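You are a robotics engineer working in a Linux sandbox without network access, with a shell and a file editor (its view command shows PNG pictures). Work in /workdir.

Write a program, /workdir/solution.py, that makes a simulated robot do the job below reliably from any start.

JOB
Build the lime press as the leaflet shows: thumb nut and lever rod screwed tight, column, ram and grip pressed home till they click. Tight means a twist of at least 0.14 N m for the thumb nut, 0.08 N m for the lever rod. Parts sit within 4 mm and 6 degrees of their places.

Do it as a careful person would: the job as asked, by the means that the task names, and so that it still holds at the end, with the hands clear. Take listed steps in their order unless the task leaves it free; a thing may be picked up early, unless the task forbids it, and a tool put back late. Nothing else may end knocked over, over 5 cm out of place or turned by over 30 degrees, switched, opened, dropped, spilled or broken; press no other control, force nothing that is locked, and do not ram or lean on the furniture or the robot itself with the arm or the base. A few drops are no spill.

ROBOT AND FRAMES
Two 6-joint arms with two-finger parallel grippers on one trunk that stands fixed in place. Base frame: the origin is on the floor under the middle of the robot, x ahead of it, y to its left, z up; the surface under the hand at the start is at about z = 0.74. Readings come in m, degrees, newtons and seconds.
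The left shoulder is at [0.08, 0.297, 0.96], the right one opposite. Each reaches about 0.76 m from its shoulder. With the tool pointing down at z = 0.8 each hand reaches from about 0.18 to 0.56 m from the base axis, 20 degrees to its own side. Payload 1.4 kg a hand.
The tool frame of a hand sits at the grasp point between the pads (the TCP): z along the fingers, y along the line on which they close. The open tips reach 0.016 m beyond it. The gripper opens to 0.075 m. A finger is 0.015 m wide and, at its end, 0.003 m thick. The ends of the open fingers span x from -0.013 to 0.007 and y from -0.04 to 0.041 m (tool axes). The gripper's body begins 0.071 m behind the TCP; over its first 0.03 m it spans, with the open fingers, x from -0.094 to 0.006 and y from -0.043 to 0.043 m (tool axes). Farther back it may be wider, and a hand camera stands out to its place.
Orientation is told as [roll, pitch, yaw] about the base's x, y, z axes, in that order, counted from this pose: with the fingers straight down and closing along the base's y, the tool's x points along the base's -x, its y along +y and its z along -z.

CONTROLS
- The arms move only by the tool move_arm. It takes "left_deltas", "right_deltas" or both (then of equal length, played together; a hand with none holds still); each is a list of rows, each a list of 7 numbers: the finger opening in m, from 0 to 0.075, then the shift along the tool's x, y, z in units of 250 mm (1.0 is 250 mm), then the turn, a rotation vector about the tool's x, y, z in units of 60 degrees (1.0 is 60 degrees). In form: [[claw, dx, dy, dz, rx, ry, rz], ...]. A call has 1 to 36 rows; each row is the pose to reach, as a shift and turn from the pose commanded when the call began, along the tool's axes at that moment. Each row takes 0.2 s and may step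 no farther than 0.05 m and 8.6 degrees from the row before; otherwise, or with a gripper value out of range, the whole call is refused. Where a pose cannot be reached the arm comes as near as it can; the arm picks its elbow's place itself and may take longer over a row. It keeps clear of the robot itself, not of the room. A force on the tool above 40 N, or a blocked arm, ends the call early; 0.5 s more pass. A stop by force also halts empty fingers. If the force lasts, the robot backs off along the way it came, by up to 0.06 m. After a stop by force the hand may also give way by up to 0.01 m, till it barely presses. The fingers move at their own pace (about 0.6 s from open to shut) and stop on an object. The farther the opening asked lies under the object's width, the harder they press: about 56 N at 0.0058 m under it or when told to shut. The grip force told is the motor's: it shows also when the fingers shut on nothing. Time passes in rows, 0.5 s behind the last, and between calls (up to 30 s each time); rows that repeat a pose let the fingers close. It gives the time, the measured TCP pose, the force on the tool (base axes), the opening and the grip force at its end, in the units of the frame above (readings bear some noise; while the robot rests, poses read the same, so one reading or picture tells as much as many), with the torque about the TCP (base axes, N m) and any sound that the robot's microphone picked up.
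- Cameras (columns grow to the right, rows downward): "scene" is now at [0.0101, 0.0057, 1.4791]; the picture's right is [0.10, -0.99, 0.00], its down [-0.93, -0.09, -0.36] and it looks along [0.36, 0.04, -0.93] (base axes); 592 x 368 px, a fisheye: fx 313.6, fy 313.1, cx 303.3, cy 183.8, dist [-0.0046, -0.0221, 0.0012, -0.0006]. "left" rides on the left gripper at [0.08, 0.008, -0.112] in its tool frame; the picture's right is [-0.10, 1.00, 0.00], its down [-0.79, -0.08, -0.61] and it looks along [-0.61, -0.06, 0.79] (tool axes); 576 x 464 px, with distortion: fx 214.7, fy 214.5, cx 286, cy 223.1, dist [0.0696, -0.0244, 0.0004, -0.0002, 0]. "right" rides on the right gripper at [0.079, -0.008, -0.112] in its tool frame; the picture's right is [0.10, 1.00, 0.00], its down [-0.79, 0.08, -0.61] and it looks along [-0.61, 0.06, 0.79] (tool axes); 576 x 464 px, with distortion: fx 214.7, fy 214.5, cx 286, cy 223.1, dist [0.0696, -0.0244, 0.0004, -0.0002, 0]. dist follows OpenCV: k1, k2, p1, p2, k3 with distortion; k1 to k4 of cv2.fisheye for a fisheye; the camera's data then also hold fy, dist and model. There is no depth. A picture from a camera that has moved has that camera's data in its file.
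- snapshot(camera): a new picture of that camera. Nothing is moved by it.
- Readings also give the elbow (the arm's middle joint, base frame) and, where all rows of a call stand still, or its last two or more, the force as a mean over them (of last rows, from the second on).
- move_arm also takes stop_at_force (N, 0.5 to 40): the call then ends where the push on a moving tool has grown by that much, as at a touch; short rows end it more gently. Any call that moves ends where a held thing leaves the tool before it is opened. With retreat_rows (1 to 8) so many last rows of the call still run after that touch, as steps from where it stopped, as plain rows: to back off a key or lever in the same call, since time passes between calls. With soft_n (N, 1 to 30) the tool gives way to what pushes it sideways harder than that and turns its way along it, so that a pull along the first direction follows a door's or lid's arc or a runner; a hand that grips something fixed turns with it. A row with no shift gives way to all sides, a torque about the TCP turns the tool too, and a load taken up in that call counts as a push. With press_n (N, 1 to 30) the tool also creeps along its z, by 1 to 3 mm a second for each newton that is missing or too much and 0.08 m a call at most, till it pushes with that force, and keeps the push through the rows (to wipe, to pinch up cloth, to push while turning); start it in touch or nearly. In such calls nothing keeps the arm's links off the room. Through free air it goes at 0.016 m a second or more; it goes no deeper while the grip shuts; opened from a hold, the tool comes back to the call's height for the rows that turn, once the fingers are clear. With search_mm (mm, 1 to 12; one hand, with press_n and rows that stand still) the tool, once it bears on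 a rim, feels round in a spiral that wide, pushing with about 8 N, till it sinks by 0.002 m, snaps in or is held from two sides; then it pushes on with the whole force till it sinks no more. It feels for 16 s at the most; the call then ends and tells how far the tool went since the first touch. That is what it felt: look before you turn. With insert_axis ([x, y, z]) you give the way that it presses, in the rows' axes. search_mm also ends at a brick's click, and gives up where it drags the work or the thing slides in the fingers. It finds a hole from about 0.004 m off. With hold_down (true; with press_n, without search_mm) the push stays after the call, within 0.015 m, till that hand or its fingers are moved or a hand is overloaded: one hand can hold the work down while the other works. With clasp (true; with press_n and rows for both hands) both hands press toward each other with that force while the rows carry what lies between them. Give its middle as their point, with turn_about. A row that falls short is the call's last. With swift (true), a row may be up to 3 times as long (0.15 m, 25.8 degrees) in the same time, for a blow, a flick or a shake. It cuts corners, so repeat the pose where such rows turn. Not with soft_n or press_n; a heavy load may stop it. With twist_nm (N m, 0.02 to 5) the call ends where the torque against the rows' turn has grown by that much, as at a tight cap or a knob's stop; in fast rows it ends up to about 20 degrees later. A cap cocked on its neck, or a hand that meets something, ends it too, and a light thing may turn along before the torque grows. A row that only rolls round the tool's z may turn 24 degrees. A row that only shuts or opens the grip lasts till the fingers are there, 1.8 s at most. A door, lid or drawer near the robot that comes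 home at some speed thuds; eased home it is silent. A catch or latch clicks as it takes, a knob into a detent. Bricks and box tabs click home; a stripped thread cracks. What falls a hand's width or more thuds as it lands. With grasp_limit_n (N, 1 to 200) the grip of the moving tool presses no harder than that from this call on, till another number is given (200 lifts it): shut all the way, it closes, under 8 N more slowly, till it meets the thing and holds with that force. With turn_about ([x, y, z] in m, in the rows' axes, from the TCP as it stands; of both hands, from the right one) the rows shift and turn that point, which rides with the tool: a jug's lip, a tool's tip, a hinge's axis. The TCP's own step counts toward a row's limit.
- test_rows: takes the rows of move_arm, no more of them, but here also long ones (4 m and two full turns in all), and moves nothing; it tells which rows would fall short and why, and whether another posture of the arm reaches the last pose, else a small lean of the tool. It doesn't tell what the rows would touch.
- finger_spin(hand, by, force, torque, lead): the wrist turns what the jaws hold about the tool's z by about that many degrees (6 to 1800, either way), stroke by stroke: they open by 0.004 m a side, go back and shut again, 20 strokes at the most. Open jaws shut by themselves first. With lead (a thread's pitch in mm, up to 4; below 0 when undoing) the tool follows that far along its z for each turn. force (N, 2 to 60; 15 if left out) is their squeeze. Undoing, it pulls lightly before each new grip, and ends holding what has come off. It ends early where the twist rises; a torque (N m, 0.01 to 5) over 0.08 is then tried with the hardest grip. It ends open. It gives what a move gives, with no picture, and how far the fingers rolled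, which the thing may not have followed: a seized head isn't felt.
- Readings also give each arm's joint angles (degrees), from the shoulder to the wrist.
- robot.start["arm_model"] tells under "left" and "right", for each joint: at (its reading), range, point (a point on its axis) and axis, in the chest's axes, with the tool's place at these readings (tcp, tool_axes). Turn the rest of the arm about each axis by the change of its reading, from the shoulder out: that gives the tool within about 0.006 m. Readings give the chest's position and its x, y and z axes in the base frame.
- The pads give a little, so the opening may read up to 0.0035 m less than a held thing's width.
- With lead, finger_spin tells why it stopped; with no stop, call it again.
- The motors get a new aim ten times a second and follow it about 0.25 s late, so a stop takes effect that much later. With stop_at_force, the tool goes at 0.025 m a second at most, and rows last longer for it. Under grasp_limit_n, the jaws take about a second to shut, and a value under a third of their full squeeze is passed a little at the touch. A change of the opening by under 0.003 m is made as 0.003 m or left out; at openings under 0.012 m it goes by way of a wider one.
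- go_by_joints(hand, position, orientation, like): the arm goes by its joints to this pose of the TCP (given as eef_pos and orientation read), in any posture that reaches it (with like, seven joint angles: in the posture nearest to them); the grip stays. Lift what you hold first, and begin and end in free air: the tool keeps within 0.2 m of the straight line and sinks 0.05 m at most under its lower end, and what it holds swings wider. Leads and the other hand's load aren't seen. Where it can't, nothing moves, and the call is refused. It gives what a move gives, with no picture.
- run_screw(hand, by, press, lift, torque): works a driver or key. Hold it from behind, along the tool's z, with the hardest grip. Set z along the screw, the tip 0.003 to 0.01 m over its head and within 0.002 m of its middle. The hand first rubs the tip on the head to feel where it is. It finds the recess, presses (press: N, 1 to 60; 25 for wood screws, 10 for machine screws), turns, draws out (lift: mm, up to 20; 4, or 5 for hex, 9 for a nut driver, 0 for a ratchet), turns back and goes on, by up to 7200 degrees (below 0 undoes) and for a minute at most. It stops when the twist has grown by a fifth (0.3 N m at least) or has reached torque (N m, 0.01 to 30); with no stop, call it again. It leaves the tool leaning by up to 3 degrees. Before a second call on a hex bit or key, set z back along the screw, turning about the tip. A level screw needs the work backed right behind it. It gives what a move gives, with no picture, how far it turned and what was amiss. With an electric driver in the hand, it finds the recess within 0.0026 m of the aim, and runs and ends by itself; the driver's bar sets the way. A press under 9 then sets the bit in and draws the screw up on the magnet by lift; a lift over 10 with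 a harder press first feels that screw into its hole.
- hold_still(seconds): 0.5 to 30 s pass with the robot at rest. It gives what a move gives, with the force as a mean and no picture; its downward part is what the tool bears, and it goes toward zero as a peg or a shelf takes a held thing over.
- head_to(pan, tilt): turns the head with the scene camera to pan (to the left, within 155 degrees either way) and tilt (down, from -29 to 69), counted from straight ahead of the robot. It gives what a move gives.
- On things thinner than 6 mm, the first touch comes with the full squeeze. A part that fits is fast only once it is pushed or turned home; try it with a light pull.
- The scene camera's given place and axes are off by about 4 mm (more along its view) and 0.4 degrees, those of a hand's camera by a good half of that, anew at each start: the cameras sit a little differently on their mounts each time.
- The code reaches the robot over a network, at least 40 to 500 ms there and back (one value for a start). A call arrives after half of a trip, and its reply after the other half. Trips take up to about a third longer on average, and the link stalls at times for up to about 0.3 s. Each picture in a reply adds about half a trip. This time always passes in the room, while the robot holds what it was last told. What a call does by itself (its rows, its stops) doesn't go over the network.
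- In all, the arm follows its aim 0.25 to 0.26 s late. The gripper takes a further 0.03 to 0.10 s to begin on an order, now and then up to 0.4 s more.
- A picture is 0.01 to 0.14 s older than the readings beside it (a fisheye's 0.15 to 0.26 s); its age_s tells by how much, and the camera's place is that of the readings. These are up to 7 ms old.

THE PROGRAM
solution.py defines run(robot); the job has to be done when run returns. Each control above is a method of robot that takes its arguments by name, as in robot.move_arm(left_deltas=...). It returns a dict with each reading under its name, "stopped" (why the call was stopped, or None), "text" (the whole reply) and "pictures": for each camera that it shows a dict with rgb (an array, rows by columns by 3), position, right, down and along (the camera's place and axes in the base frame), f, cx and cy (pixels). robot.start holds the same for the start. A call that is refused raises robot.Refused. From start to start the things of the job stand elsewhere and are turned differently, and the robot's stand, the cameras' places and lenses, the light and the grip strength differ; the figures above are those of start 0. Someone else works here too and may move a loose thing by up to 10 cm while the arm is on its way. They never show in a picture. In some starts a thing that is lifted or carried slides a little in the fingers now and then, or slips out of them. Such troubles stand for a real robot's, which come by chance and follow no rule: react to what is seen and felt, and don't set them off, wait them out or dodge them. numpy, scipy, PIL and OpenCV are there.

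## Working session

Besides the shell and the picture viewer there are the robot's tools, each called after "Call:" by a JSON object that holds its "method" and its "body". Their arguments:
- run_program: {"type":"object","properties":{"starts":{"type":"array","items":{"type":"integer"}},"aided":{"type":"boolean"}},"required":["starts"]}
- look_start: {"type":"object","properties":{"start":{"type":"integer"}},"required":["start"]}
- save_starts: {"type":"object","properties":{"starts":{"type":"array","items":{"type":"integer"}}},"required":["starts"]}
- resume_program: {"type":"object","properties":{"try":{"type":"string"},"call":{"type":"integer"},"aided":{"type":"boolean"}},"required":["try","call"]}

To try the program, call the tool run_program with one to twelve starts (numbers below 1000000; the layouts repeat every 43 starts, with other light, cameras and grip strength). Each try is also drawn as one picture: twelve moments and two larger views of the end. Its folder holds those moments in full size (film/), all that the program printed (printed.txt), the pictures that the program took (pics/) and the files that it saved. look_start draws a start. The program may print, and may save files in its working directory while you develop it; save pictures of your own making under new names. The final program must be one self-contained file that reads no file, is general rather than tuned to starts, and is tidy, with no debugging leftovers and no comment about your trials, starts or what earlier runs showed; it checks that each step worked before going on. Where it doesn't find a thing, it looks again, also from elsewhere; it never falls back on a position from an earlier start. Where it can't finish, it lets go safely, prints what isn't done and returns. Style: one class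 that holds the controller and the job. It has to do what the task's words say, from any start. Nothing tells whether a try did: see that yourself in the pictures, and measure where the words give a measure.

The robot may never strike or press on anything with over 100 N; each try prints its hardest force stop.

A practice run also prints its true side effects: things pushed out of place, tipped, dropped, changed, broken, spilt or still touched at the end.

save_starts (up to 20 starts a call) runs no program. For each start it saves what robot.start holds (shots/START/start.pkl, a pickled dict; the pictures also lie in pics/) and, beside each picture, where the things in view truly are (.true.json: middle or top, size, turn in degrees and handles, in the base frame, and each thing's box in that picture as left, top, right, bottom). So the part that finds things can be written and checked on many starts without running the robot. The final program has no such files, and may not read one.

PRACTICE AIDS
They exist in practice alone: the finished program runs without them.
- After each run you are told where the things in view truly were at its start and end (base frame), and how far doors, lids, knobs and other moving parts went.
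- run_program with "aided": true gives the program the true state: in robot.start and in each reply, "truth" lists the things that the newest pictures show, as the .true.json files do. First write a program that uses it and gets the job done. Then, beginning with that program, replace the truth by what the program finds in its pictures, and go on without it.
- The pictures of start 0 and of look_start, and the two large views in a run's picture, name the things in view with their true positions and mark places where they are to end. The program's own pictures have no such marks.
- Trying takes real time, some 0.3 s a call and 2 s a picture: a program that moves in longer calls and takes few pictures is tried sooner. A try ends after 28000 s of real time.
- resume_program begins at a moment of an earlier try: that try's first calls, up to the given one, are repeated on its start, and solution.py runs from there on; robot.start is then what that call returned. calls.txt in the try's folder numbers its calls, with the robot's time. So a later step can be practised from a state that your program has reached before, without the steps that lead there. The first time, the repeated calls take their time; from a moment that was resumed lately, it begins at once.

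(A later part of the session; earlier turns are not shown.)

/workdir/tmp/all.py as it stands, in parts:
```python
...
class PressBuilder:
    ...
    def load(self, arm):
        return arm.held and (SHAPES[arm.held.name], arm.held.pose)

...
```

```bash
cd /workdir; cat dev/x17.py; cat dev/devbot.py; cat dev/lg.sh; for s in 35 37 39; do echo == $s; grep -n -i "grip\b" runs/039_start$s/log.txt | grep -v regrip | cut -c1-260 | head -30; done
```

```text
class Exiler(Dev):
    def exile(s, name):
        old = s.things[name]
        if apply(old, SHAPES[name].skin)[:, 0].min() < 0.18 or name in s.lost: return
        holds = s.holds(name); grasps = s.askew(name, holds, SKEWS[:1]); takes = s.ratings(name, grasps, old); edge = s.bench[0, 3] - 0.255
        for _ in range(600):
            T = upright(edge + s.dice.uniform(.03, .11), s.bench[1, 3] + s.dice.uniform(-.35, .4), 0, s.dice.uniform(0, 6.28)) @ resting_poses(SHAPES[name], PARTS[name].symmetry)[name == 'grip']
            if not 0.024 < apply(T, SHAPES[name].skin)[:, 0].min() - edge < 0.036 or min(distance(f.solids, apply(inv(P) @ T, SHAPES[name].skin)).min() for f, P in s.bodies()) < 0.028: continue
            plan = s.pair(grasps, takes, holds, s.ratings(name, holds, T))
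            if plan.score > 0:
                if s.take(name, plan):
                    s.put_down(plan.arm, T @ inv(plan.arm.held.pose), T); s.things[name] = old; s.handled.discard(name); log('#### exiled', name, short(T[:2, 3] * 1e3), plan.take.kind)
                return
    def install(s, name):
        if name in LOOSE and name not in s.exiled:
            s.exiled.add(name); s.exile(name)
        super().install(name)
import io
def run(robot):
    s = Exiler(robot); s.dice = np.random.default_rng(int(robot.start['pictures']['scene']['rgb'].sum())); s.exiled = set()
    out = io.StringIO()
    with contextlib.redirect_stdout(out):
        try: s.build()
        except Exception: log(traceback.format_exc()); print('CRASH')
    log(out.getvalue()); print('\n'.join(l[:150] for l in out.getvalue().split('\n') if l and 'where it was' not in l and 'tight at' not in l))
    s.save('end'); s.overview(); log('END', s.reply['time_s'], {n: s.true_off(n) for n in PARTS})


# ================= development layer
import pickle, base64, time, traceback, sys
np.set_printoptions(precision=2, suppress=True, linewidth=200)
TRUE = {'press base': 'base', 'square column': 'column', 'juice cup': 'cup', 'ring arm': 'ring arm', 'funnel': 'funnel', 'strainer cone': 'strainer',
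        'pressing dome': 'dome', 'spacer sleeve': 'sleeve', 'gear head': 'gear head', 'thumb nut': 'nut', 'ram': 'ram', 'lever rod': 'rod', 'lever grip': 'grip', 'parts holder': 'holder', 'leaflet': 'leaflet'}
MID = {'ring arm': (-46, 0), 'gear head': (-36, -11)}
U = np.array([1e3, 1e3, 1e3, 57.3, 57.3, 57.3])
def true_pose(t):
    n = TRUE[t['name']]; yaw = (t['yaw'] + (0 if n == 'holder' else 90)) * DEG
    if n == 'grip' and t['foot_top_z'][1] - t['foot_top_z'][0] < 0.04:
        return pose(t['centre'], rotation((0, 0, yaw)) @ rotation((0, np.pi / 2, 0))) @ pose((0, 0, -0.027))
    return upright(*t['centre'][:2], t['foot_top_z'][0], yaw) @ pose((*(-np.array(MID.get(n, (0, 0))) * MM), 0))
class Spy:
    def __init__(s, robot): s.r = robot; s.start = robot.start; s.Refused = robot.Refused; s.n = 0; s.truth = {}; s.note(robot.start); s.trace = []
    def note(s, r):
        for t in r.get('truth') or []:
            if t['name'] in TRUE and not (t['name'] in ('parts holder', 'leaflet') and t['centre'][1] > 0.33): s.truth[TRUE[t['name']]] = dict(t, n=s.n)
    def __getattr__(s, k):
        def call(**kw):
            r = getattr(s.r, k)(**kw); s.n += 1; s.note(r)
            extra = [l for l in r['text'].split('\n') if not l.startswith(('left', 'right', 'chest', 'head', 'time', 'stops so'))] if k != 'snapshot' else []
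            if 'out of reach' in r['text']: extra = [l for l in r['text'].split('\n') if 'reach' in l]
            if extra: log('   >>', s.n, extra)
            return r
        return call
TRACE = []
LOG = open('log.txt', 'w')
def log(*a): print(*a, file=LOG, flush=True)
class Dev(PressBuilder):
    keep = True
    def __init__(s, robot):
        super().__init__(Spy(robot))
    def look(s, arm):
        v = super().look(arm)
        if s.keep: s.dump(v, arm.side)
        return v
    def overview(s, pan=0):
        v = super().overview(pan); s.dump(v, 'scene'); return v
    def dump(s, v, side):
        pickle.dump(dict(view={k: x for k, x in vars(v).items() if k not in ('tones', 'arm')}, side=side, state={k: x for k, x in vars(s).items() if k not in ('robot', 'reply', 'trace')}, why=sys._getframe(3).f_code.co_name + ' ' + sys._getframe(2).f_code.co_name, widths={k: x for k, x in s.reply.items() if 'width' in k}, things=dict(s.things), truth={k: t for k, t in s.robot.truth.items() if t['n'] == s.robot.n},
                         arms={h: (s.tool(a), s.width(a), a.held and dict(vars(a.held))) for h, a in s.arms.items()}), open(f'v{s.robot.n:04d}.pkl', 'wb'))
    def fit_things(s, view, names, frame, cov, places=None):
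        r = super().fit_things(view, names, frame, cov, places); s.fits = getattr(s, 'fits', []) + ['%s%.0f/%d' % (names[0][:2] if names[0] != 'base' else 'P', r.share * 100, r.count)]; return r
    def send(s, arm, aims, **options):
        q0 = arm.q
        try: return super().send(arm, aims, **options)
        finally: TRACE.append(dict(n=s.robot.n, side=arm.side, who=sys._getframe(2).f_code.co_name, q0=q0, aim=arm.aim, q=arm.q, heading=arm.heading, bias=arm.bias.copy(), friction=arm.friction, F=s.reply[arm.side + '_contact_force'], M=s.reply[arm.side + '_moment'], w=s.width(arm), grip=s.reply[arm.side + '_gripper_force'], held=arm.held and (arm.held.name, arm.held.pose), tool=s.tool(arm)))
    def check_hold(s, arm, views, doubts, touching=False):
        before = arm.held.pose; r = super().check_hold(arm, views, doubts, touching); s.flush(); n = arm.held.name; t = s.robot.truth.get(n)
        s.fits = ['%s%.0f/%d' % (k[:2], f.share * 100, f.count) for k, fs in r.fits.items() for f in fs] + ['worth %.2f' % r.worth]
        off = apply(inv(s.things['base']) @ r.places[n], SHAPES[n].middle) - apply(inv(s.true_base()), t['centre']) if t and t['n'] >= s.robot.n - 1 else np.zeros(3)
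        if r.slid or norm(off) > 0.005 or r.worth < 0.36: log('   HOLD', s.robot.n, len(views), n, 'slid' if r.slid else 'same', short(untwist(r.pose @ inv(before)) * U), 'error', short(off * 1e3), t and t['tilt'], ' '.join(s.fits))
        return r
    def flush(s):
        f, s.fits = getattr(s, 'fits', []), []
        return ' '.join(f[-10:])
    def save(s, tag):
        pickle.dump(TRACE, open('trace.pkl', 'wb')); state = {k: v for k, v in vars(s).items() if k not in ('robot', 'reply')}
        pickle.dump(state, open(f"state_{tag.replace(' ', '')}_{s.robot.n}.pkl", 'wb')); log('== state', tag, s.robot.n, 't', s.reply.get('time_s'))
    @classmethod
    def resumed(cls, robot, blob, n):
        s = cls.__new__(cls); vars(s).update(pickle.loads(base64.b64decode(blob))); s.robot = Spy(robot); s.robot.n = n; s.reply = robot.start
        if 'left_eef_pos' not in s.reply: s.take_reply(s.robot.hold_still(seconds=0.5))
        return s
    def true_base(s):
        b = s.bench; return upright(round(b[0, 3] / 0.05 + 0.1) * 0.05 - 0.005, round((b[1, 3] - 0.03) / 0.05) * 0.05 + 0.03, TABLE)
    def error(s, n):
        t = s.robot.truth.get(n)
        if t is None or n not in s.things: return None
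        return short((apply(inv(s.things['base']) @ s.things[n], SHAPES[n].middle) - apply(inv(s.true_base()), t['centre'])) * 1e3) + ('' if t['n'] >= s.robot.n - 1 else 'old')
    def survey(s):
        if 'base' in s.things: return
        super().survey(); s.flush(); log('survey', {n: s.error(n) for n in LOOSE}, 'leaflet' in s.things); s.save('survey')
    def sight_load(s, arm, touching=False):
        s.flush(); r = super().sight_load(arm, touching); log('   load', s.robot.n, 'touch' * touching, 'est', s.where(arm), 'true', s.true_off(arm.held.name), s.flush()); return r
    def where(s, arm): return short(untwist(inv(s.things['base'] @ PARTS[arm.held.name].seat) @ s.tool(arm) @ arm.held.pose) * U)
    def true_off(s, n):
        t = s.robot.truth.get(n)
        if t is None or t['n'] < s.robot.n - 1: return None
        return '%s yaw %d tilt %d' % (short((inv(s.true_base() @ PARTS[n].seat) @ np.r_[t['centre'], 1])[:3] * 1e3 - (*MID.get(n, (0, 0)), SHAPES[n].size[2] * 500)), t['yaw'] + 90, t['tilt'])
    def confirm(s, name, T, views):
        r = super().confirm(name, T, views); s.fits = getattr(s, 'fits', []) + ['%s~%.2f' % (name, r.share)]; return r
    def sight_part(s, arm, name):
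        before = s.error(name); s.flush()
        try: super().sight_part(arm, name)
        finally: log('   part', s.robot.n, name, 'error', before, '->', s.error(name), s.flush())
    def search(s, name):
        log('   search', name, s.robot.n, s.error(name)); s.save('search'); super().search(name); log('   found', s.error(name), 'tilt %.0f' % (tilt_of(s.things[name]) / DEG), 'true tilt', s.robot.truth.get(name, {}).get('tilt'), s.flush())
    def tell(s, arm, tag, pic=False):
        log('  ', tag, s.robot.n, s.where(arm), 'F', s.reply[arm.side + '_contact_force'], 'w', s.width(arm), *((s.look(s.other(arm)) and s.true_off(arm.held.name),) if pic else ()))
    def plan(s, name, early=False):
        t = time.process_time(); p = super().plan(name, early)
        if p and np.isfinite(p.score) and not np.allclose(p.take.tool, p.take.square): log('   SKEW', short(untwist(inv(p.take.square) @ p.take.tool) * U))
        if p and np.isfinite(p.score): log('---', name, 'early' * early, p.arm.side, p.take.kind, 'score %.1f' % p.score, 'stop', None if p.stop is None else short(np.r_[p.stop.pose[:2, 3] * 1e3, tilt_of(p.stop.pose) / DEG, tilt_of(p.stop.rest) / DEG]), 'cpu %.1f' % (time.process_time() - t), 't', s.reply.get('time_s'))
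        return p
    def probe(s, arm, aside):
        super().probe(arm, aside); s.tell(arm, 'probe')
    def sinks(s, arm):
        r = super().sinks(arm)
        return r
    def stir(s, arm, *a, **k):
        super().stir(arm, *a, **k); s.tell(arm, 'stir')
    def lower(s, arm):
        s.save(arm.held.name + 'in'); super().lower(arm); s.tell(arm, 'lowered')
    def centre(s, arm):
        super().centre(arm); s.tell(arm, 'centred')
    def wind(s, arm, goal):
        m = super().wind(arm, goal)
        log('   swing %.0f h %.2f' % (goal / DEG, s.unscrewed[arm.held.name] * 1e3), s.where(arm), 'M %.2f' % m, s.reply[arm.side + '_contact_force'], 'w', s.width(arm), s.true_off(arm.held.name))
        return m
    def screw(s, arm):
        super().screw(arm); log('   swing tight'); log('   tight', s.robot.n, '%.2f' % (s.unscrewed[arm.held.name] * 1e3), s.reply[arm.side + '_moment'][2])
    def put_down(s, arm, *a):
        n = arm.held.name; super().put_down(arm, *a); log('   put down', s.robot.n, n)
    def press(s, arm, force, rows=3):
        r = super().press(arm, force, rows); s.tell(arm, 'press %g' % force); return r
    def is_seated(s, arm, name):
        s.flush(); r = super().is_seated(arm, name)
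        log('   seated', name, r, short(untwist(inv(s.things['base'] @ PARTS[name].seat) @ s.things[name]) * U), 'true', s.true_off(name), s.flush()); return r
    def recover(s, arm):
        if arm.side == 'left': log('!!! trouble', s.robot.n, sys.exc_info()[1]); s.save('trouble')
        if arm.side == 'left' and not isinstance(sys.exc_info()[1], (Trouble, s.robot.Refused)): log(traceback.format_exc()); print('CRASH')
        super().recover(arm)
    def install(s, name):
        if name in s.built: return
        super().install(name); s.save(name)
def short(v): return '[' + ' '.join('%.1f' % x for x in v) + ']'
def begin(robot):
    return Dev.resumed(robot, BLOB, CALL) if BLOB else Dev(robot)
#!/bin/bash
# lg.sh run from-pattern to-pattern [lines] [width]
grep -v "swing\|== state" /workdir/runs/$1/log.txt | sed -n "/$2/,/$3/p" | head -${4:-30} | cut -c1-${5:-170}
== 35
1:survey {'holder': '[0.7 -0.7 -0.0]old', 'ring arm': '[0.5 0.8 -0.0]', 'gear head': '[-0.2 0.4 -0.0]', 'sleeve': '[1.5 -0.7 -0.1]', 'grip': '[-0.5 -2.5 -0.4]', 'cup': '[-0.1 1.1 -0.0]', 'strainer': '[-0.2 -1.3 0.8]', 'dome': '[-0.1 -0.4 -0.0]', 'nut': '[0.3 -
344:   part 1095 grip error [-3.5 -6.5 -0.4] -> [-1.3 -2.0 -0.2] P0/0 gr78/77 P0/0 gr51/77
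345:!!! trouble 1098 the fingers missed the grip
347:   search grip 1100 [-0.3 -2.0 -0.2]
349:   found [-0.1 -0.5 -0.4] tilt 88 true tilt 87 grip~0.17 grip~0.34 grip~0.44 grip~0.78 grip~0.47 grip~0.39 grip~0.43 grip~0.10 grip~0.39 grip~0.30
350:--- grip  right (0, 78, 0) score 4.0 stop None cpu 0.5 t 2656.8
351:   part 1112 grip error [-0.1 -0.5 -0.4] -> [-0.2 -0.3 -0.5] P65/83 gr73/91 P65/83 gr46/84
364:   seated grip True [-1.5 -1.5 -1.1 1.4 -1.8 2.4] true [-2.0 -2.0 -0.3] yaw 264 tilt 2 P49/182 gr80/75 P50/354 gr80/84 P49/177 gr81/76 P50/355 gr80/85
365:== state grip 1146 t 2728.3
377:Trouble: the fingers missed the grip
381:END 2744.0 {'column': '[0.0 0.0 -0.0] yaw 0 tilt 0', 'cup': '[0.0 0.0 0.0] yaw 13 tilt 0', 'ring arm': '[0.0 0.0 -1.0] yaw 0 tilt 1', 'funnel': '[1.0 0.0 0.0] yaw -61 tilt 1', 'strainer': '[0.0 -1.0 -0.2] yaw -1 tilt 1', 'dome': '[0.4 0.0 -0.4] yaw 260 til
== 37
1:survey {'holder': '[-0.1 -1.4 -0.0]old', 'ring arm': '[-0.0 1.2 -0.0]', 'gear head': '[-0.7 0.5 -0.0]', 'sleeve': '[0.1 5.8 -0.0]', 'grip': '[-0.0 -0.1 -0.4]', 'cup': '[0.0 -0.1 -0.0]', 'strainer': '[-0.4 -0.4 0.7]', 'dome': '[-0.0 0.7 -0.0]', 'nut': '[0.5 0
300:   part 1012 grip error [-0.0 -0.1 -0.4] -> [-0.5 -0.3 -0.4] P52/334 gr82/76 P52/334 gr53/76
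301:!!! trouble 1018 the fingers missed the grip
303:   search grip 1020 [-4.5 2.7 -0.4]
305:   found [-0.9 0.1 -0.4] tilt 88 true tilt 87 grip~0.11 grip~0.10 grip~0.82 grip~0.51 grip~0.54 grip~0.26 grip~0.24 grip~0.24 grip~0.00 grip~0.43
306:--- grip  right (0, 270, 0) score 2.7 stop [519.4 -232.4 88.3 88.3] cpu 5.1 t 2354.6
307:   part 1032 grip error [-0.9 0.1 -0.4] -> [0.2 -0.3 -0.4] P63/52 gr78/82 P63/52 gr40/89
309:   put down 1052 grip
310:--- grip  right (0, 65, 0) score 4.2 stop None cpu 0.5 t 2400.6
311:   part 1055 grip error [-1.8 -2.1 -0.4] -> [-1.2 -1.5 -0.4] P0/0 gr83/78 P0/0 gr55/85
312:   HOLD 1066 2 grip slid [0.4 -0.3 0.4 0.2 -2.1 -0.2] error [-0.1 0.1 0.1] 6 ba56/28 ba45/274 gr57/42 gr84/53 ro49/55 ro47/108 worth 0.74
324:   seated grip True [-1.5 -0.5 0.0 0.8 -1.3 -0.0] true [-2.0 -1.0 -0.3] yaw -69 tilt 2 P51/292 gr75/84 P43/311 gr76/77 P50/286 gr75/84 P43/312 gr76/77
325:== state grip 1083 t 2463.7
336:Trouble: the fingers missed the grip
340:END 2478.5 {'column': '[0.0 0.0 -0.0] yaw 0 tilt 0', 'cup': '[0.0 -1.0 0.0] yaw -3 tilt 0', 'ring arm': '[0.0 0.0 -1.0] yaw 0 tilt 1', 'funnel': '[0.0 0.0 0.0] yaw 269 tilt 1', 'strainer': '[0.0 -1.0 -0.2] yaw 127 tilt 1', 'dome': '[0.4 1.0 -0.4] yaw 247 t
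== 39
4:survey {'holder': '[0.1 -0.6 -0.0]', 'ring arm': '[1.6 0.9 -0.0]', 'gear head': '[1.2 2.4 -0.0]', 'sleeve': '[0.6 5.0 -0.0]', 'grip': '[1.4 0.1 -0.4]', 'cup': '[1.2 0.7 -0.0]', 'strainer': '[-0.6 -1.6 0.7]', 'dome': '[0.1 0.6 -0.0]', 'nut': '[-1.4 -2.3 -0.3]
288:   part 934 grip error [1.4 0.1 -0.4] -> [-0.0 -0.4 -0.5] P47/259 gr82/76 P47/259 gr49/77
289:!!! trouble 946 the fingers missed the grip
291:   search grip 948 [2.0 3.6 -0.5]
293:   found [0.1 -0.8 -0.5] tilt 88 true tilt 87 grip~0.10 grip~0.10 grip~0.19 grip~0.21 grip~0.28 grip~0.35 grip~0.41 grip~0.27 grip~0.22 grip~0.21
294:--- grip  left (90, 0) score 2.4 stop [257.8 -79.7 88.3 88.3] cpu 1.4 t 2021.0
295:   part 958 grip error [0.1 -0.8 -0.5] -> [-0.1 -0.5 -0.7] P46/262 gr81/76 P46/262 gr41/76
296:!!! trouble 970 the fingers missed the grip
298:   search grip 972 [-17.1 5.5 -0.7]
300:   found [0.0 0.6 -0.7] tilt 88 true tilt 87 grip~0.71 grip~0.51 grip~0.44 grip~0.21 grip~0.25 grip~0.71 grip~0.51 grip~0.71 grip~0.20 grip~0.18
301:--- grip  left (0, 105, 0) score 2.5 stop [271.2 -56.3 88.2 88.2] cpu 3.0 t 2083.7
302:   part 983 grip error [0.0 0.6 -0.7] -> [0.2 0.4 -0.7] P55/31 gr75/78 P55/31 gr38/79
304:   put down 1005 grip
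305:--- grip  right (0, 65, 0) score 4.2 stop None cpu 0.5 t 2135.6
306:   part 1009 grip error [-0.8 -1.4 -0.4] -> [0.3 -0.8 -0.4] P59/102 gr84/79 P59/102 gr53/85
317:   seated grip True [-1.5 -0.4 -0.7 1.5 -1.6 -0.0] true [-3.0 -1.0 -1.2] yaw -24 tilt 2 P51/327 gr81/84 P46/357 gr79/84 P51/326 gr81/84 P46/357 gr79/85
318:== state grip 1047 t 2212.6
326:Trouble: the fingers missed the grip
327:Trouble: the fingers missed the grip
331:END 2230.3 {'column': '[0.0 0.0 -0.0] yaw -1 tilt 0', 'cup': '[0.0 -1.0 0.0] yaw 91 tilt 0', 'ring arm': '[0.0 1.0 -1.0] yaw -1 tilt 1', 'funnel': '[1.0 1.0 0.0] yaw -43 tilt 1', 'strainer': '[1.0 1.0 -0.2] yaw -15 tilt 1', 'dome': '[0.4 2.0 -0.4] yaw -36 
```

```bash
cd /workdir; for s in 35 37 39; do echo == $s; grep -v "swing" runs/039_start$s/log.txt | grep -n -B6 "the fingers missed the grip" | cut -c1-200 | head -12; done
cat > dev/r33.py <<'E'
import pickle,sys,numpy as np
np.set_printoptions(precision=3,suppress=True,linewidth=200)
run,a,b=sys.argv[1],int(sys.argv[2]),int(sys.argv[3])
for t in pickle.load(open(f'runs/{run}/trace.pkl','rb')):
    if a<=t['n']<=b: print(t['n'],t['side'],t['who'],'w',t['w'],'grip',t['grip'],t['tool'][:3,3]*1e3,'y',t['tool'][:3,1],'z',t['tool'][:3,2],t['F'])
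E
python dev/r33.py 039_start35 1094 1100;python dev/r33.py 039_start37 1011 1020; python dev/r33.py 039_start39 933 948;  python dev/r33.py 039_start39 958 972; grep -n '"grip"' src/b_shapes.py; grep -n "def fits_in_hand" -A14 src/*.py
```

```text
== 35
241-== state rodin 1033 t 2467.7
242-   lowered 1036 [-0.2 -1.5 2.1 0.6 -1.9 0.2] F [0.3, 0.0, 6.4] w 0.0151
243-   tight 1088 -0.00 0.49
244-   seated rod True [1.3 -0.7 -0.5 0.6 -2.0 2.5] true [-1.0 0.0 -0.3] yaw 119 tilt 2 P45/442 ro54/111 P47/359 ro51/95 P45/442 ro52/112 P47/359 ro55/94
245-== state rod 1092 t 2588.6
246-   part 1095 grip error [-3.5 -6.5 -0.4] -> [-1.3 -2.0 -0.2] P0/0 gr78/77 P0/0 gr51/77
247:!!! trouble 1098 the fingers missed the grip
--
273-Trouble: the sleeve is not where it was
274-Trouble: the sleeve is not where it was
275-Trouble: the sleeve is not where it was
276-Trouble: the gear head is not where it was
== 37
228-== state rodin 942 t 2159.0
229-   lowered 944 [-1.2 -1.5 4.0 -0.3 -1.6 -0.1] F [0.7, 0.1, 7.1] w 0.0152
230-   tight 1004 -0.02 0.51
231-   seated rod True [1.5 1.5 0.5 2.0 -2.0 -2.5] true [-2.0 0.0 -0.3] yaw 89 tilt 2 P52/434 ro50/110 P43/329 ro45/98 P52/438 ro51/110 P43/329 ro45/97
232-== state rod 1008 t 2282.1
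233-   part 1012 grip error [-0.0 -0.1 -0.4] -> [-0.5 -0.3 -0.4] P52/334 gr82/76 P52/334 gr53/76
234:!!! trouble 1018 the fingers missed the grip
--
263-Trouble: the sleeve is not where it was
264-Trouble: the sleeve is not where it was
265-Trouble: the gear head is not where it was
266-Trouble: the nut is not where it was
== 39
207-== state rodin 854 t 1815.4
208-   lowered 857 [0.1 0.6 2.3 0.2 -1.8 -0.7] F [1.7, 0.5, 6.3] w 0.015
209-   tight 926 -0.05 0.31
210-   seated rod True [1.5 1.5 0.0 2.0 -2.0 -2.5] true [-2.0 1.0 -0.3] yaw 14 tilt 2 P49/400 ro54/110 P45/326 ro43/105 P50/403 ro55/110 P46/326 ro43/103
211-== state rod 930 t 1948.3
212-   part 934 grip error [1.4 0.1 -0.4] -> [-0.0 -0.4 -0.5] P47/259 gr82/76 P47/259 gr49/77
213:!!! trouble 946 the fingers missed the grip
214-== state trouble 946 t 1983.7
215-   search grip 948 [2.0 3.6 -0.5]
216-== state search 948 t 1986.7
217-   found [0.1 -0.8 -0.5] tilt 88 true tilt 87 grip~0.10 grip~0.10 grip~0.19 grip~0.21 grip~0.28 grip~0.35 grip~0.41 grip~0.27 grip~0.22 grip~0.21
218---- grip  left (90, 0) score 2.4 stop [257.8 -79.7 88.3 88.3] cpu 1.4 t 2021.0
1094 right travel w 0.0733 grip 0.1 [ 266.102 -282.763  814.204] y [-0.674  0.738 -0.034] z [ 0.023 -0.024 -0.999] [-0.9, 0.5, 0.8]
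1096 right slide w 0.0733 grip 0.0 [ 268.456 -278.311  806.045] y [-0.698  0.715 -0.03 ] z [ 0.02  -0.022 -1.   ] [-1.7, -1.5, 0.7]
1097 right slide w 0.0733 grip 0.0 [ 269.334 -277.249  761.982] y [-0.701  0.713 -0.03 ] z [ 0.02  -0.022 -1.   ] [0.5, -0.8, 1.0]
1098 right grasp w 0.0447 grip 34.9 [ 269.431 -277.251  762.081] y [-0.702  0.711 -0.03 ] z [ 0.02  -0.022 -1.   ] [0.5, -0.8, 1.3]
1099 right check_grip w 0.0647 grip 0.0 [ 269.431 -277.251  762.081] y [-0.702  0.711 -0.03 ] z [ 0.02  -0.022 -1.   ] [0.3, -0.2, 1.2]
1100 right slide w 0.0647 grip 0.0 [ 270.024 -277.249  807.03 ] y [-0.703  0.71  -0.032] z [ 0.025 -0.02  -0.999] [-0.3, -0.2, -1.5]
1011 right travel w 0.0741 grip 0.1 [251.695 -92.678 815.709] y [ 0.33   0.944 -0.031] z [-0.25   0.055 -0.967] [-0.5, 1.0, 1.7]
1013 right slide w 0.0741 grip 0.1 [251.549 -93.492 807.013] y [ 0.331  0.943 -0.032] z [-0.248  0.054 -0.967] [0.2, 1.4, 0.8]
1014 right slide w 0.0741 grip 0.1 [250.756 -93.497 761.898] y [ 0.331  0.943 -0.036] z [-0.257  0.053 -0.965] [-1.6, 0.4, 1.3]
1015 right grasp w 0.0741 grip 0.1 [250.837 -93.621 761.849] y [ 0.331  0.943 -0.035] z [-0.256  0.054 -0.965] [-0.5, -1.0, 1.0]
1016 right grasp w 0.0741 grip 0.1 [251.42  -93.498 759.918] y [ 0.332  0.943 -0.027] z [-0.248  0.059 -0.967] [2.2, 1.7, -0.5]
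1017 right grasp w 0.0741 grip 0.0 [250.252 -94.194 760.052] y [ 0.334  0.942 -0.032] z [-0.253  0.057 -0.966] [1.9, 1.0, -0.5]
1018 right grasp w 0.0452 grip 32.3 [249.823 -94.475 760.798] y [ 0.338  0.941 -0.034] z [-0.258  0.058 -0.964] [1.9, 1.0, 0.5]
1019 right check_grip w 0.0654 grip 0.0 [249.246 -94.815 760.566] y [ 0.338  0.941 -0.036] z [-0.26   0.057 -0.964] [-0.9, -0.9, 0.5]
1020 right slide w 0.0654 grip 0.1 [251.075 -94.556 805.77 ] y [ 0.333  0.943 -0.026] z [-0.254  0.063 -0.965] [-0.1, 1.3, -1.3]
933 left travel w 0.075 grip 0.0 [555.516 121.868 818.738] y [0.977 0.209 0.036] z [ 0.136 -0.485 -0.864] [-5.4, 1.6, -1.2]
935 left slide w 0.075 grip 0.1 [551.902 121.745 804.363] y [0.978 0.206 0.03 ] z [ 0.129 -0.483 -0.866] [1.3, 0.4, 1.2]
936 left slide w 0.075 grip 0.1 [553.409 120.355 761.294] y [0.979 0.2   0.027] z [ 0.123 -0.483 -0.867] [-0.7, -0.6, 2.3]
937 left grasp w 0.075 grip 0.1 [551.78  121.289 759.353] y [0.979 0.201 0.025] z [ 0.121 -0.48  -0.869] [5.3, -2.5, 2.4]
938 left grasp w 0.075 grip 0.2 [551.637 121.34  759.155] y [0.979 0.201 0.025] z [ 0.121 -0.48  -0.869] [4.2, -0.8, 2.4]
939 left grasp w 0.075 grip 0.0 [551.637 121.34  759.155] y [0.979 0.201 0.025] z [ 0.121 -0.48  -0.869] [4.5, -1.3, 2.3]
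940 left grasp w 0.075 grip 0.1 [551.637 121.34  759.155] y [0.979 0.201 0.025] z [ 0.121 -0.48  -0.869] [3.8, -1.2, 1.8]
941 left grasp w 0.075 grip 0.0 [551.637 121.34  759.155] y [0.979 0.201 0.025] z [ 0.121 -0.48  -0.869] [5.2, -1.0, 2.2]
942 left grasp w 0.075 grip 0.1 [551.637 121.34  759.155] y [0.979 0.201 0.025] z [ 0.121 -0.48  -0.869] [4.3, -2.0, 3.5]
943 left grasp w 0.075 grip 0.0 [551.637 121.34  759.155] y [0.979 0.201 0.025] z [ 0.121 -0.48  -0.869] [5.0, -1.9, 2.2]
944 left grasp w 0.075 grip 0.1 [551.637 121.34  759.155] y [0.979 0.201 0.025] z [ 0.121 -0.48  -0.869] [4.3, -1.8, 3.4]
945 left grasp w 0.075 grip 0.0 [551.637 121.34  759.155] y [0.979 0.201 0.025] z [ 0.121 -0.48  -0.869] [4.4, -1.3, 2.9]
946 left grasp w 0.046 grip 36.3 [549.872 122.336 758.577] y [0.979 0.202 0.018] z [ 0.114 -0.479 -0.87 ] [-2.0, -0.2, 2.8]
947 left check_grip w 0.0659 grip 0.0 [554.094 122.893 759.514] y [0.979 0.202 0.034] z [ 0.13  -0.482 -0.866] [0.8, -0.1, 1.1]
948 left slide w 0.0659 grip 0.0 [555.155 124.573 800.815] y [0.979 0.203 0.031] z [ 0.128 -0.481 -0.867] [0.3, 0.0, -1.2]
959 left slide w 0.0749 grip 0.0 [548.151 120.006 800.505] y [0.986 0.164 0.026] z [ 0.103 -0.484 -0.869] [0.9, -0.2, 1.8]
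960 left slide w 0.0749 grip 0.1 [547.675 119.437 758.464] y [0.986 0.163 0.02 ] z [ 0.098 -0.484 -0.87 ] [0.5, 1.2, 3.9]
961 left grasp w 0.075 grip 0.9 [547.873 119.229 758.663] y [0.986 0.163 0.02 ] z [ 0.098 -0.484 -0.87 ] [4.3, 0.8, 3.2]
962 left grasp w 0.075 grip 0.4 [547.652 118.649 758.463] y [0.986 0.163 0.019] z [ 0.097 -0.487 -0.868] [2.6, 1.5, 4.8]
963 left grasp w 0.075 grip 0.6 [547.606 118.636 758.362] y [0.987 0.163 0.018] z [ 0.097 -0.487 -0.868] [-2.4, 2.3, 3.7]
964 left grasp w 0.075 grip 0.1 [547.678 118.646 758.223] y [0.986 0.164 0.018] z [ 0.097 -0.487 -0.868] [-5.6, 3.2, 4.9]
965 left grasp w 0.075 grip 0.5 [547.724 118.632 758.319] y [0.986 0.164 0.018] z [ 0.097 -0.487 -0.868] [-5.0, 2.8, 3.9]
966 left grasp w 0.075 grip 0.3 [547.835 118.564 758.584] y [0.986 0.166 0.019] z [ 0.098 -0.487 -0.868] [-1.0, 1.3, 4.3]
967 left grasp w 0.075 grip 0.3 [548.065 118.455 758.502] y [0.986 0.168 0.018] z [ 0.099 -0.487 -0.868] [-3.1, 2.5, 5.2]
968 left grasp w 0.075 grip 0.1 [548.242 118.547 758.638] y [0.986 0.168 0.021] z [ 0.101 -0.487 -0.867] [-0.4, 1.7, 6.4]
969 left grasp w 0.075 grip 0.4 [548.327 118.51  758.829] y [0.985 0.168 0.023] z [ 0.103 -0.488 -0.867] [0.5, 2.2, 5.3]
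970 left grasp w 0.0462 grip 34.6 [565.461 114.487 760.889] y [0.982 0.165 0.097] z [ 0.168 -0.502 -0.848] [1.4, -0.6, 0.7]
971 left check_grip w 0.0659 grip 0.0 [568.368 114.168 761.615] y [0.981 0.162 0.109] z [ 0.177 -0.502 -0.846] [-2.7, 1.3, 1.8]
972 left slide w 0.0659 grip 0.0 [566.991 116.755 801.236] y [0.981 0.158 0.109] z [ 0.174 -0.497 -0.85 ] [0.5, -1.5, -1.8]
253:    "grip": shape(
src/b_shapes.py:302:def fits_in_hand(form, tool, opening):
src/b_shapes.py-303-    """Whether the hand, with the tool at this pose in a shape's frame, stays outside it."""
src/b_shapes.py-304-    hand = hand_balls(round(opening, 3))
src/b_shapes.py-305-    return (distance(form.solids, apply(tool, hand[:, :3])) - hand[:, 3]).min() > -0.5 * MM
src/b_shapes.py-306-
src/b_shapes.py-307-
src/b_shapes.py-308-def is_pinched(form, T, opening):
src/b_shapes.py-309-    """Whether a shape at this pose in the tool frame still lies against the pads."""
src/b_shapes.py-310-    pad = [(x, opening / 2, z) for z in np.arange(-20, 19, 2) * MM
src/b_shapes.py-311-           for x in np.arange(np.interp(-z, -FINGER[:, 0], FINGER[:, 1]), 6.1 * MM, 2 * MM)]
src/b_shapes.py-312-    return distance(form.solids, apply(inv(T), pad)).min() < 2.5 * MM
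```

```bash
cd /workdir; sed -n 175,312p src/b_shapes.py; ls runs/039_start37/pics | sed -n 1,3p; ls runs/039_start37/*.pkl | tail -30 | tr '\n' ' '
```

```text
    return best.pose


def slants(form, rest, toward):
    """Downward directions of a shape, tilted from one at rest toward another, from which it tips back."""
    axis, apart = np.cross(rest, toward), np.arccos(np.clip(rest @ toward, -1, 1)) / DEG
    downs = {a: rotation(a * DEG * axis / norm(axis)) @ rest for a in range(0, 91, 15)}
    heights = {a: ((form.skin - form.skin.mean(0)) @ down).max() for a, down in downs.items()}
    return [downs[a] for a in range(0, 76, 15) if apart - a < 115
            and (not a or apart - a > 65 and (a < 20 or heights[a + 15] > heights[a]))]


def resting_poses(form, symmetry):
    """The ways in which a shape can lie on the table over the origin, upright first."""
    faces = ConvexHull(form.skin - form.skin.mean(0)).equations
    stable = faces[(-faces[:, 3:] * faces[:, :3] @ faces[:, :3].T + faces[:, 3]).max(1) < 0.01 * MM]
    downs = [-UP]
    for down in stable[np.argsort(-stable[:, 3]), :3]:
        down = down if symmetry == 1 else np.array([norm(down[:2]), 0, down[2]])
        if all(norm(down - other) > 0.35 for other in downs):
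            downs.append(down)
    return [laid(form, down) for down in downs]


SHAPES = {
    "base": shape(
        [box(59, 63, 0, 19), box(83, 39, 0, 19), box(77, 57, 0, 19), box(18.5, 18.5, 20, 47.2, 50, taper=2.7),
         cone(28.4, 28.4, 20, 26.2, -25)],
        [square(18.5, 20, 50), square(15.8, 47.6, 50), square(9.6, 47.3, 50), corners(18.5, 20, 47.6, 50, 15.8),
         circle(28.4, 26.2, -25), circle(25, 26.2, -25), circle(28.4, 20, -25)],
        fillet=(rectangle(80.9, 60.9, 16.5, r=22.5), 3.5)),
    "holder": shape(
        [box(105, 34, 0, 14), box(14.8, 14.8, 14, 54, -72), cone(22, 22, 14, 36, -6),
         cone(9.7, 9.7, 14, 40, 48), cone(9.7, 9.7, 14, 36, 88)],
        [rectangle(108, 36, 14, r=8), rectangle(108, 36, 0, r=8), square(14.8, 54, -72), square(14.8, 14, -72),
         corners(14.8, 14, 54, -72), circle(22, 14, -6), circle(9.7, 40, 48), circle(9.7, 14, 48),
         circle(9.7, 36, 88), circle(9.7, 14, 88)]),
    "leaflet": shape([box(1, 212, 0, 302), box(30, 212, 30, 302, 30)]),
    "column": shape(
        [box(9, 9, 0, 184), box(13, 13, 72, 80), cone(4, 4, 184, 198)],
        [corners(9, 2, 72), corners(9, 80, 182), square(9, 1), square(13, 72), square(13, 80), corners(13, 72, 80),
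         square(9, 183), circle(3.3, 198)]),
    "cup": shape(
        turned((24, 0), (25.7, 54)),
        [circle(25.7, 53.9), circle(24, 0.1)]),
    "ring arm": shape(
        [box(16, 16, 0, 34), box(15, 11, 0, 9, -30), cone(33, 33, 0, 9, -75)],
        [square(16, 34), square(16, 0), square(9.5, 34), corners(16, 0, 34), circle(26.6, 9, -75)]
        + [circle(33, z, -75, 0, 20, 340) for z in (0, 9)]
        + [line((-44, y, z), (-16, y, z)) for y in (-11, 11) for z in (0, 9)]),
    "funnel": shape(
        turned((4.8, 0), (4.8, 7.2), (25, 17.1), (25, 28), (28.1, 28), (28.1, 40)),
        [circle(27.5, 40), circle(28.1, 28), circle(25, 17.1), circle(4.8, 0)]),
    "strainer": shape(
        turned((21.5, 0), (28.5, 3.5), (28.5, 17), (11, 17), (3, 25.5)),
        [circle(26.3, 17), circle(23.5, 1)]),
    "dome": shape(
        turned((22.8, 0), (23.2, 10), (22.4, 18), (18.6, 24), (13.5, 28.5), (9.4, 28.5), (9.4, 40)),
        [circle(22.8, 0), circle(20.4, 0), circle(9.3, 40), circle(6.4, 40), circle(9.4, 28.6)]),
    "sleeve": shape(
        [box(13, 13, 0, 38)],
        [square(13, 38), square(13, 0), square(10, 38), corners(13, 0, 38)]),
    "gear head": shape(
        [box(15.7, 15.7, 0, 32), box(30, 12.7, 2.3, 31, -45), cone(14, 14, 0, 32, -75),
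         box(12, 12, 2.7, 10.2, -40, -26), cone(11, 11, 10.2, 30, -40, -26), box(7, 2, 9, 23, -45, 15)],
        [square(15.7, 32), square(15.7, 0), square(9.3, 32), corners(15.7, 0, 32), circle(5, 31, -75),
         circle(11, 30, -40, -26), circle(4.5, 29, -40, -26), square(12, 2.7, -40, -26), square(12, 10.2, -40, -26)]
        + [circle(14, z, -75, 0, 65, 295) for z in (0, 32)] + [circle(9, 17, -45, 16)[:, [0, 2, 1, 3, 5, 4]]]
        + [line((-69, y, z), (-16, y, z)) for y in (-12.7, 12.7) for z in (2.3, 31)]),
    "nut": shape(
        turned((9.1, 0), (9.1, 3.6), (13.5, 3.6), (13.5, 14.8), (11.1, 17.4)),
        [circle(4.8, 0), circle(9.1, 0), circle(13.5, 3.6), circle(13.5, 14.8), circle(11.1, 17.4)]),
    "ram": shape(
        turned((4.9, 0), (4.9, 72.2), (8.9, 72.2), (8.9, 83.8), (6.9, 86)),
        [circle(8.9, 72.2), circle(8.9, 83.8), circle(6.9, 86), circle(3.6, 0)]),
    "rod": shape(
        turned((4, 0), (4, 26), (8, 26), (8, 56), (4.8, 56), (4.8, 96), (3.2, 98)),
        [circle(8, 26), circle(8, 56), circle(3.2, 98), circle(3.2, 0)]),
    "grip": shape(
        turned((10.7, 0), (12.3, 49.2), (6.9, 53.9)),
        [circle(10.3, 0), circle(6.9, 53.9)]),
}

# A finger in slices across the tool's z: (z, least x, thickness); its flat side lies at x = 6.
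FINGER = np.array([(16, -5, 3.5), (8, -10, 5.2), (0, -17, 6.5), (-10, -26.4, 8.5), (-20, -36, 12.8),
                   (-30, -49, 16.9), (-38, -60, 21), (-45, -78, 24), (-52, -106, 25), (-59, -106, 25)]) * MM
# The arm as balls: (joint, place in its frame, radius).
LINK_BALLS = np.array([(1, 0, 0, 200, 45), (2, 0, 0, 0, 52), (2, -45, 0, 50, 48), (2, -55, 0, 100, 45),
                       (2, -60, 0, 150, 45), (2, -60, 0, 200, 45), (3, 0, 0, 0, 48), (3, -25, 0, 35, 46),
                       (3, -69, 0, 71, 44), (4, 0, 0, 0, 44)])
HAND_BOXES = np.array([[(-96, -44, -100), (6, 44, -64)], [(-75, -31, -195), (-13, 31, -100)]]) * MM


def finger_outline(opening):
    """The fingertips as the hand's own camera sees them, in the tool frame."""
    edges = []
    for side in (-1, 1):
        y = side * opening / 2 / MM
        outer = [(6, y + side * thick, z) for z, _, thick in FINGER[:6] / MM]
        inner = [(least, y + side * max(0, -z) * 0.075, z) for z, least, _ in FINGER[:5] / MM]
        edges += [line(a, b) for path in (outer, inner) for a, b in zip(path, path[1:])]
        edges.append(line((6, y, 17.9), (6, y + 3 * side, 17.9)))
    return shape([box(31, 31, -195, -100, -44)], edges)


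def finger_slices(opening):
    """Corner points of both fingers, by finger and slice."""
    return np.array([[[(x, side * (opening / 2 + t), z) for x in (least, 6 * MM) for t in (0, thick)]
                      for z, least, thick in FINGER] for side in (-1, 1)])


@functools.lru_cache(None)
def hand_balls(opening):
    """The hand as balls (x, y, z, radius) in the tool frame."""
    balls = []
    for side, z in itertools.product((-1, 1), np.r_[15, 10, 5, 0, -6, -12, -19, -26, -33, -40, -47, -57] * MM):
        least, thick = (np.interp(-z, -FINGER[:, 0], FINGER[:, k]) for k in (1, 2))
        r = min(thick / 2, 7 * MM)
        for x in np.linspace(least + r, 6 * MM - r, 2 + int(-least / (r + 8 * MM))):
            balls += [(x, side * (opening / 2 + y), z, r) for y in {r, thick - r}]
    for x, y in itertools.product(np.linspace(-79, -9, 5), np.linspace(-27, 27, 4)):
        balls.append((x * MM, y * MM, -0.081, 0.019))
    balls += [(-0.044, 0, z, 0.034) for z in (-0.11, -0.14, -0.17)]
    balls += [(x, 0, -0.12, 0.008) for x in np.arange(0, 0.07, 0.012)] + [(0.088, 0, -0.12, 0.022)]
    return np.array(balls)


def fits_in_hand(form, tool, opening):
    """Whether the hand, with the tool at this pose in a shape's frame, stays outside it."""
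    hand = hand_balls(round(opening, 3))
    return (distance(form.solids, apply(tool, hand[:, :3])) - hand[:, 3]).min() > -0.5 * MM


def is_pinched(form, T, opening):
    """Whether a shape at this pose in the tool frame still lies against the pads."""
    pad = [(x, opening / 2, z) for z in np.arange(-20, 19, 2) * MM
           for x in np.arange(np.interp(-z, -FINGER[:, 0], FINGER[:, 1]), 6.1 * MM, 2 * MM)]
    return distance(form.solids, apply(inv(T), pad)).min() < 2.5 * MM
000_left.json
000_left.png
000_right.json
runs/039_start37/v0886.pkl runs/039_start37/v0890.pkl runs/039_start37/v0891.pkl runs/039_start37/v0893.pkl runs/039_start37/v0894.pkl runs/039_start37/v0910.pkl runs/039_start37/v0911.pkl runs/039_start37/v0916.pkl runs/039_start37/v0922.pkl runs/039_start37/v0926.pkl runs/039_start37/v0927.pkl runs/039_start37/v0929.pkl runs/039_start37/v0930.pkl runs/039_start37/v1007.pkl runs/039_start37/v1008.pkl runs/039_start37/v1012.pkl runs/039_start37/v1022.pkl runs/039_start37/v1025.pkl runs/039_start37/v1029.pkl runs/039_start37/v1032.pkl runs/039_start37/v1038.pkl runs/039_start37/v1055.pkl runs/039_start37/v1061.pkl runs/039_start37/v1065.pkl runs/039_start37/v1066.pkl runs/039_start37/v1068.pkl runs/039_start37/v1069.pkl runs/039_start37/v1082.pkl runs/039_start37/v1083.pkl runs/039_start37/v1086.pkl 
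```

```bash
cd /workdir; cat dev/mc7.py; cat dev/off.py; cat dev/r27.py; cat dev/ed.py; cat dev/final.sh dev/build.sh
```

```text
"""planner with one part displaced"""
from mc4 import *
ALL={int(r.split('start')[1])%43:r for r in sorted({f.split('/')[1] for f in glob.glob('runs/0[34]*/state_survey*')})}; ALL=list(ALL.values()); count=0
def moved_world(seed):
    rnd=np.random.default_rng(seed); s=state(ALL[rnd.integers(len(ALL))],'survey'); s.clutter=s.clutter[:1]; n=LOOSE[1:][seed%8]
    if any(k not in s.things for k in LOOSE): return None,n
    T0=s.things.pop(n); advance(s,n)
    for _ in range(50):
        a=rnd.uniform(0,6.28); m=apply(T0,SHAPES[n].middle)*(1,1,0); T=upright(*(m[:2]+rnd.uniform(.05,.1)*np.array([np.cos(a),np.sin(a)])),0,rnd.uniform(0,6.28))@pose(-m)@T0
        P=apply(inv(s.bench)@T,SHAPES[n].skin)
        if P[:,0].min()>-0.232 and P[:,1].min()>-0.39 and P[:,1].max()<0.47 and min(distance(f.solids,apply(inv(Q)@T,SHAPES[n].skin)).min() for f,Q in s.bodies())>0.022: s.things[n]=T; return s,n
    return None,n
if __name__=='__main__':
  for seed in (range(int(sys.argv[1]),int(sys.argv[2])) if len(sys.argv)==3 else map(int,sys.argv[1:])):
    s,n=moved_world(seed)
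    if s:
        c=apply(s.things[n],SHAPES[n].middle)*1e3; b=s.plan(n); count+=1
        g=min((distance(SHAPES[k].solids,apply(inv(P)@s.things[n],SHAPES[n].skin)).min(),k) for k,P in s.things.items() if k!=n)
        if b.score<0: print(count,seed,n,'(%d,%d,%d) base'%(c[0],c[1],yaw_of(s.things[n])/DEG),short(s.bench[:2,3]*1e3),'gap %.0f %s'%(g[0]*1e3,g[1]),tell(s,n,b),flush=True)
  print('done',count)
"""offline access to logged views with the state at their time"""
from v5 import *
import copy, collections, os
exec(open('/workdir/dev/devbot.py').read().replace("open('log.txt', 'w')","open('/dev/null','w')"))
def upgrade(s):
    s.handled=getattr(s,'handled',set())
    if hasattr(s,'lost'): return
    s.lost=set(); s.bench=s.things.get('base'); s.racked={n:IN_HOLDER[n] for n in s.racked}; s.built={n:inv(s.bench)@s.things[n] for n in s.built}
    for a in s.arms.values():
        if getattr(a,'held',None): a.held.taken=a.held.pose
def case(f):
    d=load(f); s=PressBuilder.__new__(PressBuilder); vars(s).update(d['state']); s.reply=d['widths']; d['s']=s; upgrade(s); d['f']=f[5:-4]
    if d['side']!='scene': d['v'].arm=s.arms[d['side']]
    return d
def cases(pattern,why=''):
    for f in sorted(glob.glob(f'runs/{pattern}/v*.pkl')):
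        d=pickle.load(open(f,'rb'))
        if why in d.get('why',''): yield case(f)
def true_base(s):
    b=s.things['base']; return upright(round(b[0,3]/0.05+0.1)*0.05-0.005,round((b[1,3]-0.03)/0.05)*0.05+0.03,TABLE)
def err(d,n,T=None):
    s=d['s']; t=d['truth'].get(n)
    if t is None: return None
    T=s.places()[n] if T is None else T
    return (apply(inv(s.things['base'])@T,SHAPES[n].middle)-apply(inv(true_base(s)),t['centre']))*1e3
def state(run,tag):
    s=PressBuilder.__new__(PressBuilder); vars(s).update(pickle.load(open(sorted(glob.glob(f'runs/{run}/state_{tag}*.pkl'))[0],'rb'))); s.reply={'left_gripper_width':.075,'right_gripper_width':.075}; upgrade(s); return s
"""replay first look of each search and the plan after it: r27.py pattern [name] [n]"""
from off import *
import re
for run in sorted(glob.glob(f'runs/{sys.argv[1]}')):
    lines=open(run+'/log.txt').read().split('\n')
    eps=[(m.group(1),int(m.group(2))) for l in lines if (m:=re.match(r'   search ([a-z ]+?) (\d+)',l))]
    files=sorted(glob.glob(run+'/v*.pkl')); done=collections.Counter()
    for name,n0 in eps:
        done[name]+=1
        if len(sys.argv)>2 and name!=sys.argv[2] or len(sys.argv)>3 and n0!=int(sys.argv[3]) or done[name]>2: continue
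        ds=[]
        for f in files:
            if int(f[-8:-4])<=n0: continue
            d=case(f)
            if 'search' not in d['why'] or len(ds)>10: break
            ds.append(d)
        if not ds or name not in ds[0]['s'].handled: continue
        groups=[]
        for d in ds:
            if d['side']=='scene' or not groups or groups[-1][-1]['side']!='left' or d['side']=='left': groups.append([d])
            else: groups[-1].append(d)
        out=[]; t0=time.process_time(); b=None
        for g in groups:
            d=g[0]; s=d['s']
            if d['side']=='scene':
                G=sorted(s.guesses(d['v'],name)+s.haunts(name,False),key=lambda g:-g.overlap); truth=d['truth'].get(name); out.append('S'+('%.0f'%norm(err(d,name,G[0].pose)) if G and truth else '')); continue
            views=[x['v'] for x in g]; v=views[0]
            ray=v.pose[:3,:3]@inv(v.arm.mount)[:3,:3]@np.array([-0.26,0,0.966]); spot=v.pose[:3,3]+ray*(0.76-v.pose[2,3])/ray[2]
            near=[x for x in G+[y for v in views for y in s.guesses(v,name)] if norm(apply(x.pose,SHAPES[name].middle)-spot)<0.18]
            b=s.best_guess(name,near,views); d['truth']={name:truth}
            e=norm(err(d,name,b.pose)) if truth and b.pose is not None else -1
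            out.append('-' if b.pose is None else '%.2f/%.2f%s t%.0f e%.0f'%(b.score,b.share,'!'*int(b.sure),tilt_of(b.pose)/DEG,e))
            if b.sure: break
        cpu=time.process_time()-t0
        if len(sys.argv)>2 and b and b.pose is not None:
            s.note(name,b.pose); s.lost.discard(name); t0=time.process_time(); p=s.plan(name); out.append('plan %.1f %s %s cpu %.0f'%(p.score,p.take.kind if np.isfinite(p.score) else '',p.stop is not None,time.process_time()-t0))
        good=b and b.sure and 0<=e<4.5 and abs(tilt_of(b.pose)/DEG-truth['tilt'])<6
        if len(sys.argv)>2 or not good: print('\n'+run[5:],name,n0,truth and truth['tilt'],'cpu %.0f'%cpu,' | '.join(out),flush=True,end=' ')
        else: print('.',end='',flush=True)
def sub(f,a,b,n=1):
    s=open(f).read(); assert s.count(a)>=1,(f,a[:60]); assert n!=1 or s.count(a)==1,(f,a[:60],s.count(a)); open(f,'w').write(s.replace(a,b))
def cut(f,a,b,new):
    s=open(f).read(); i=s.index(a); j=s.index(b,i) if b else len(s); open(f,'w').write(s[:i]+new+s[j:])
A,B,C,D,F,J,V=['/workdir/'+x for x in('src/a_geo.py','src/b_shapes.py','src/c_vision.py','src/d_job.py','src/e_find.py','src/e_job.py','dev/devbot.py')]
#!/bin/bash
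cd /workdir; cat src/[a-z]_*.py > solution.py; python3 -m py_compile solution.py
python3 - <<'P'
import ast,re,collections
s=open('solution.py').read(); t=ast.parse(s)
print('lines',s.count('\n'),'longest',max(map(len,s.split('\n'))))
words=collections.Counter(re.findall(r'[A-Za-z_]\w*',s))
names=set()
for n in ast.walk(t):
    if isinstance(n,(ast.FunctionDef,ast.ClassDef)): names.add(n.name)
    if isinstance(n,ast.Name) and isinstance(n.ctx,ast.Store): names.add(n.id)
    if isinstance(n,ast.alias): names.add(n.asname or n.name)
    if isinstance(n,ast.keyword) and n.arg: pass
print('once',[n for n in names if words[n]<2])
for f in ast.walk(t):
    if isinstance(f,ast.FunctionDef):
        st={n.id for n in ast.walk(f) if isinstance(n,ast.Name) and isinstance(n.ctx,ast.Store)}|{a.arg for a in f.args.args}
        ld={n.id for n in ast.walk(f) if isinstance(n,ast.Name) and isinstance(n.ctx,ast.Load)}
        u=st-ld-{'_','self'}
        if u: print(f.name,'unused',u)
loads={n.id for n in ast.walk(t) if isinstance(n,ast.Name) and isinstance(n.ctx,ast.Load)}|{n.attr for n in ast.walk(t) if isinstance(n,ast.Attribute) and isinstance(n.ctx,ast.Load)}
print('never loaded',[n for n in names if n not in loads])
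kw={k.arg for c in ast.walk(t) if isinstance(c,ast.Call) and getattr(c.func,'id','')=='Record' for k in c.keywords if k.arg}|{n.attr for n in ast.walk(t) if isinstance(n,ast.Attribute) and isinstance(n.ctx,ast.Store)}
at={n.attr for n in ast.walk(t) if isinstance(n,ast.Attribute) and isinstance(n.ctx,ast.Load)}
print('fields never read',kw-at)
P
#!/bin/bash
# build.sh experiment.py [state.pkl]
cd /workdir; cat src/[a-z]_*.py dev/devbot.py > solution.py
if [ -n "$2" ]; then n=$(basename $2 .pkl | sed 's/.*_//'); echo "BLOB='$(base64 -w0 $2)'; CALL=$n" >> solution.py; else echo "BLOB=None" >> solution.py; fi
cat $1 >> solution.py; python3 -m py_compile solution.py
```

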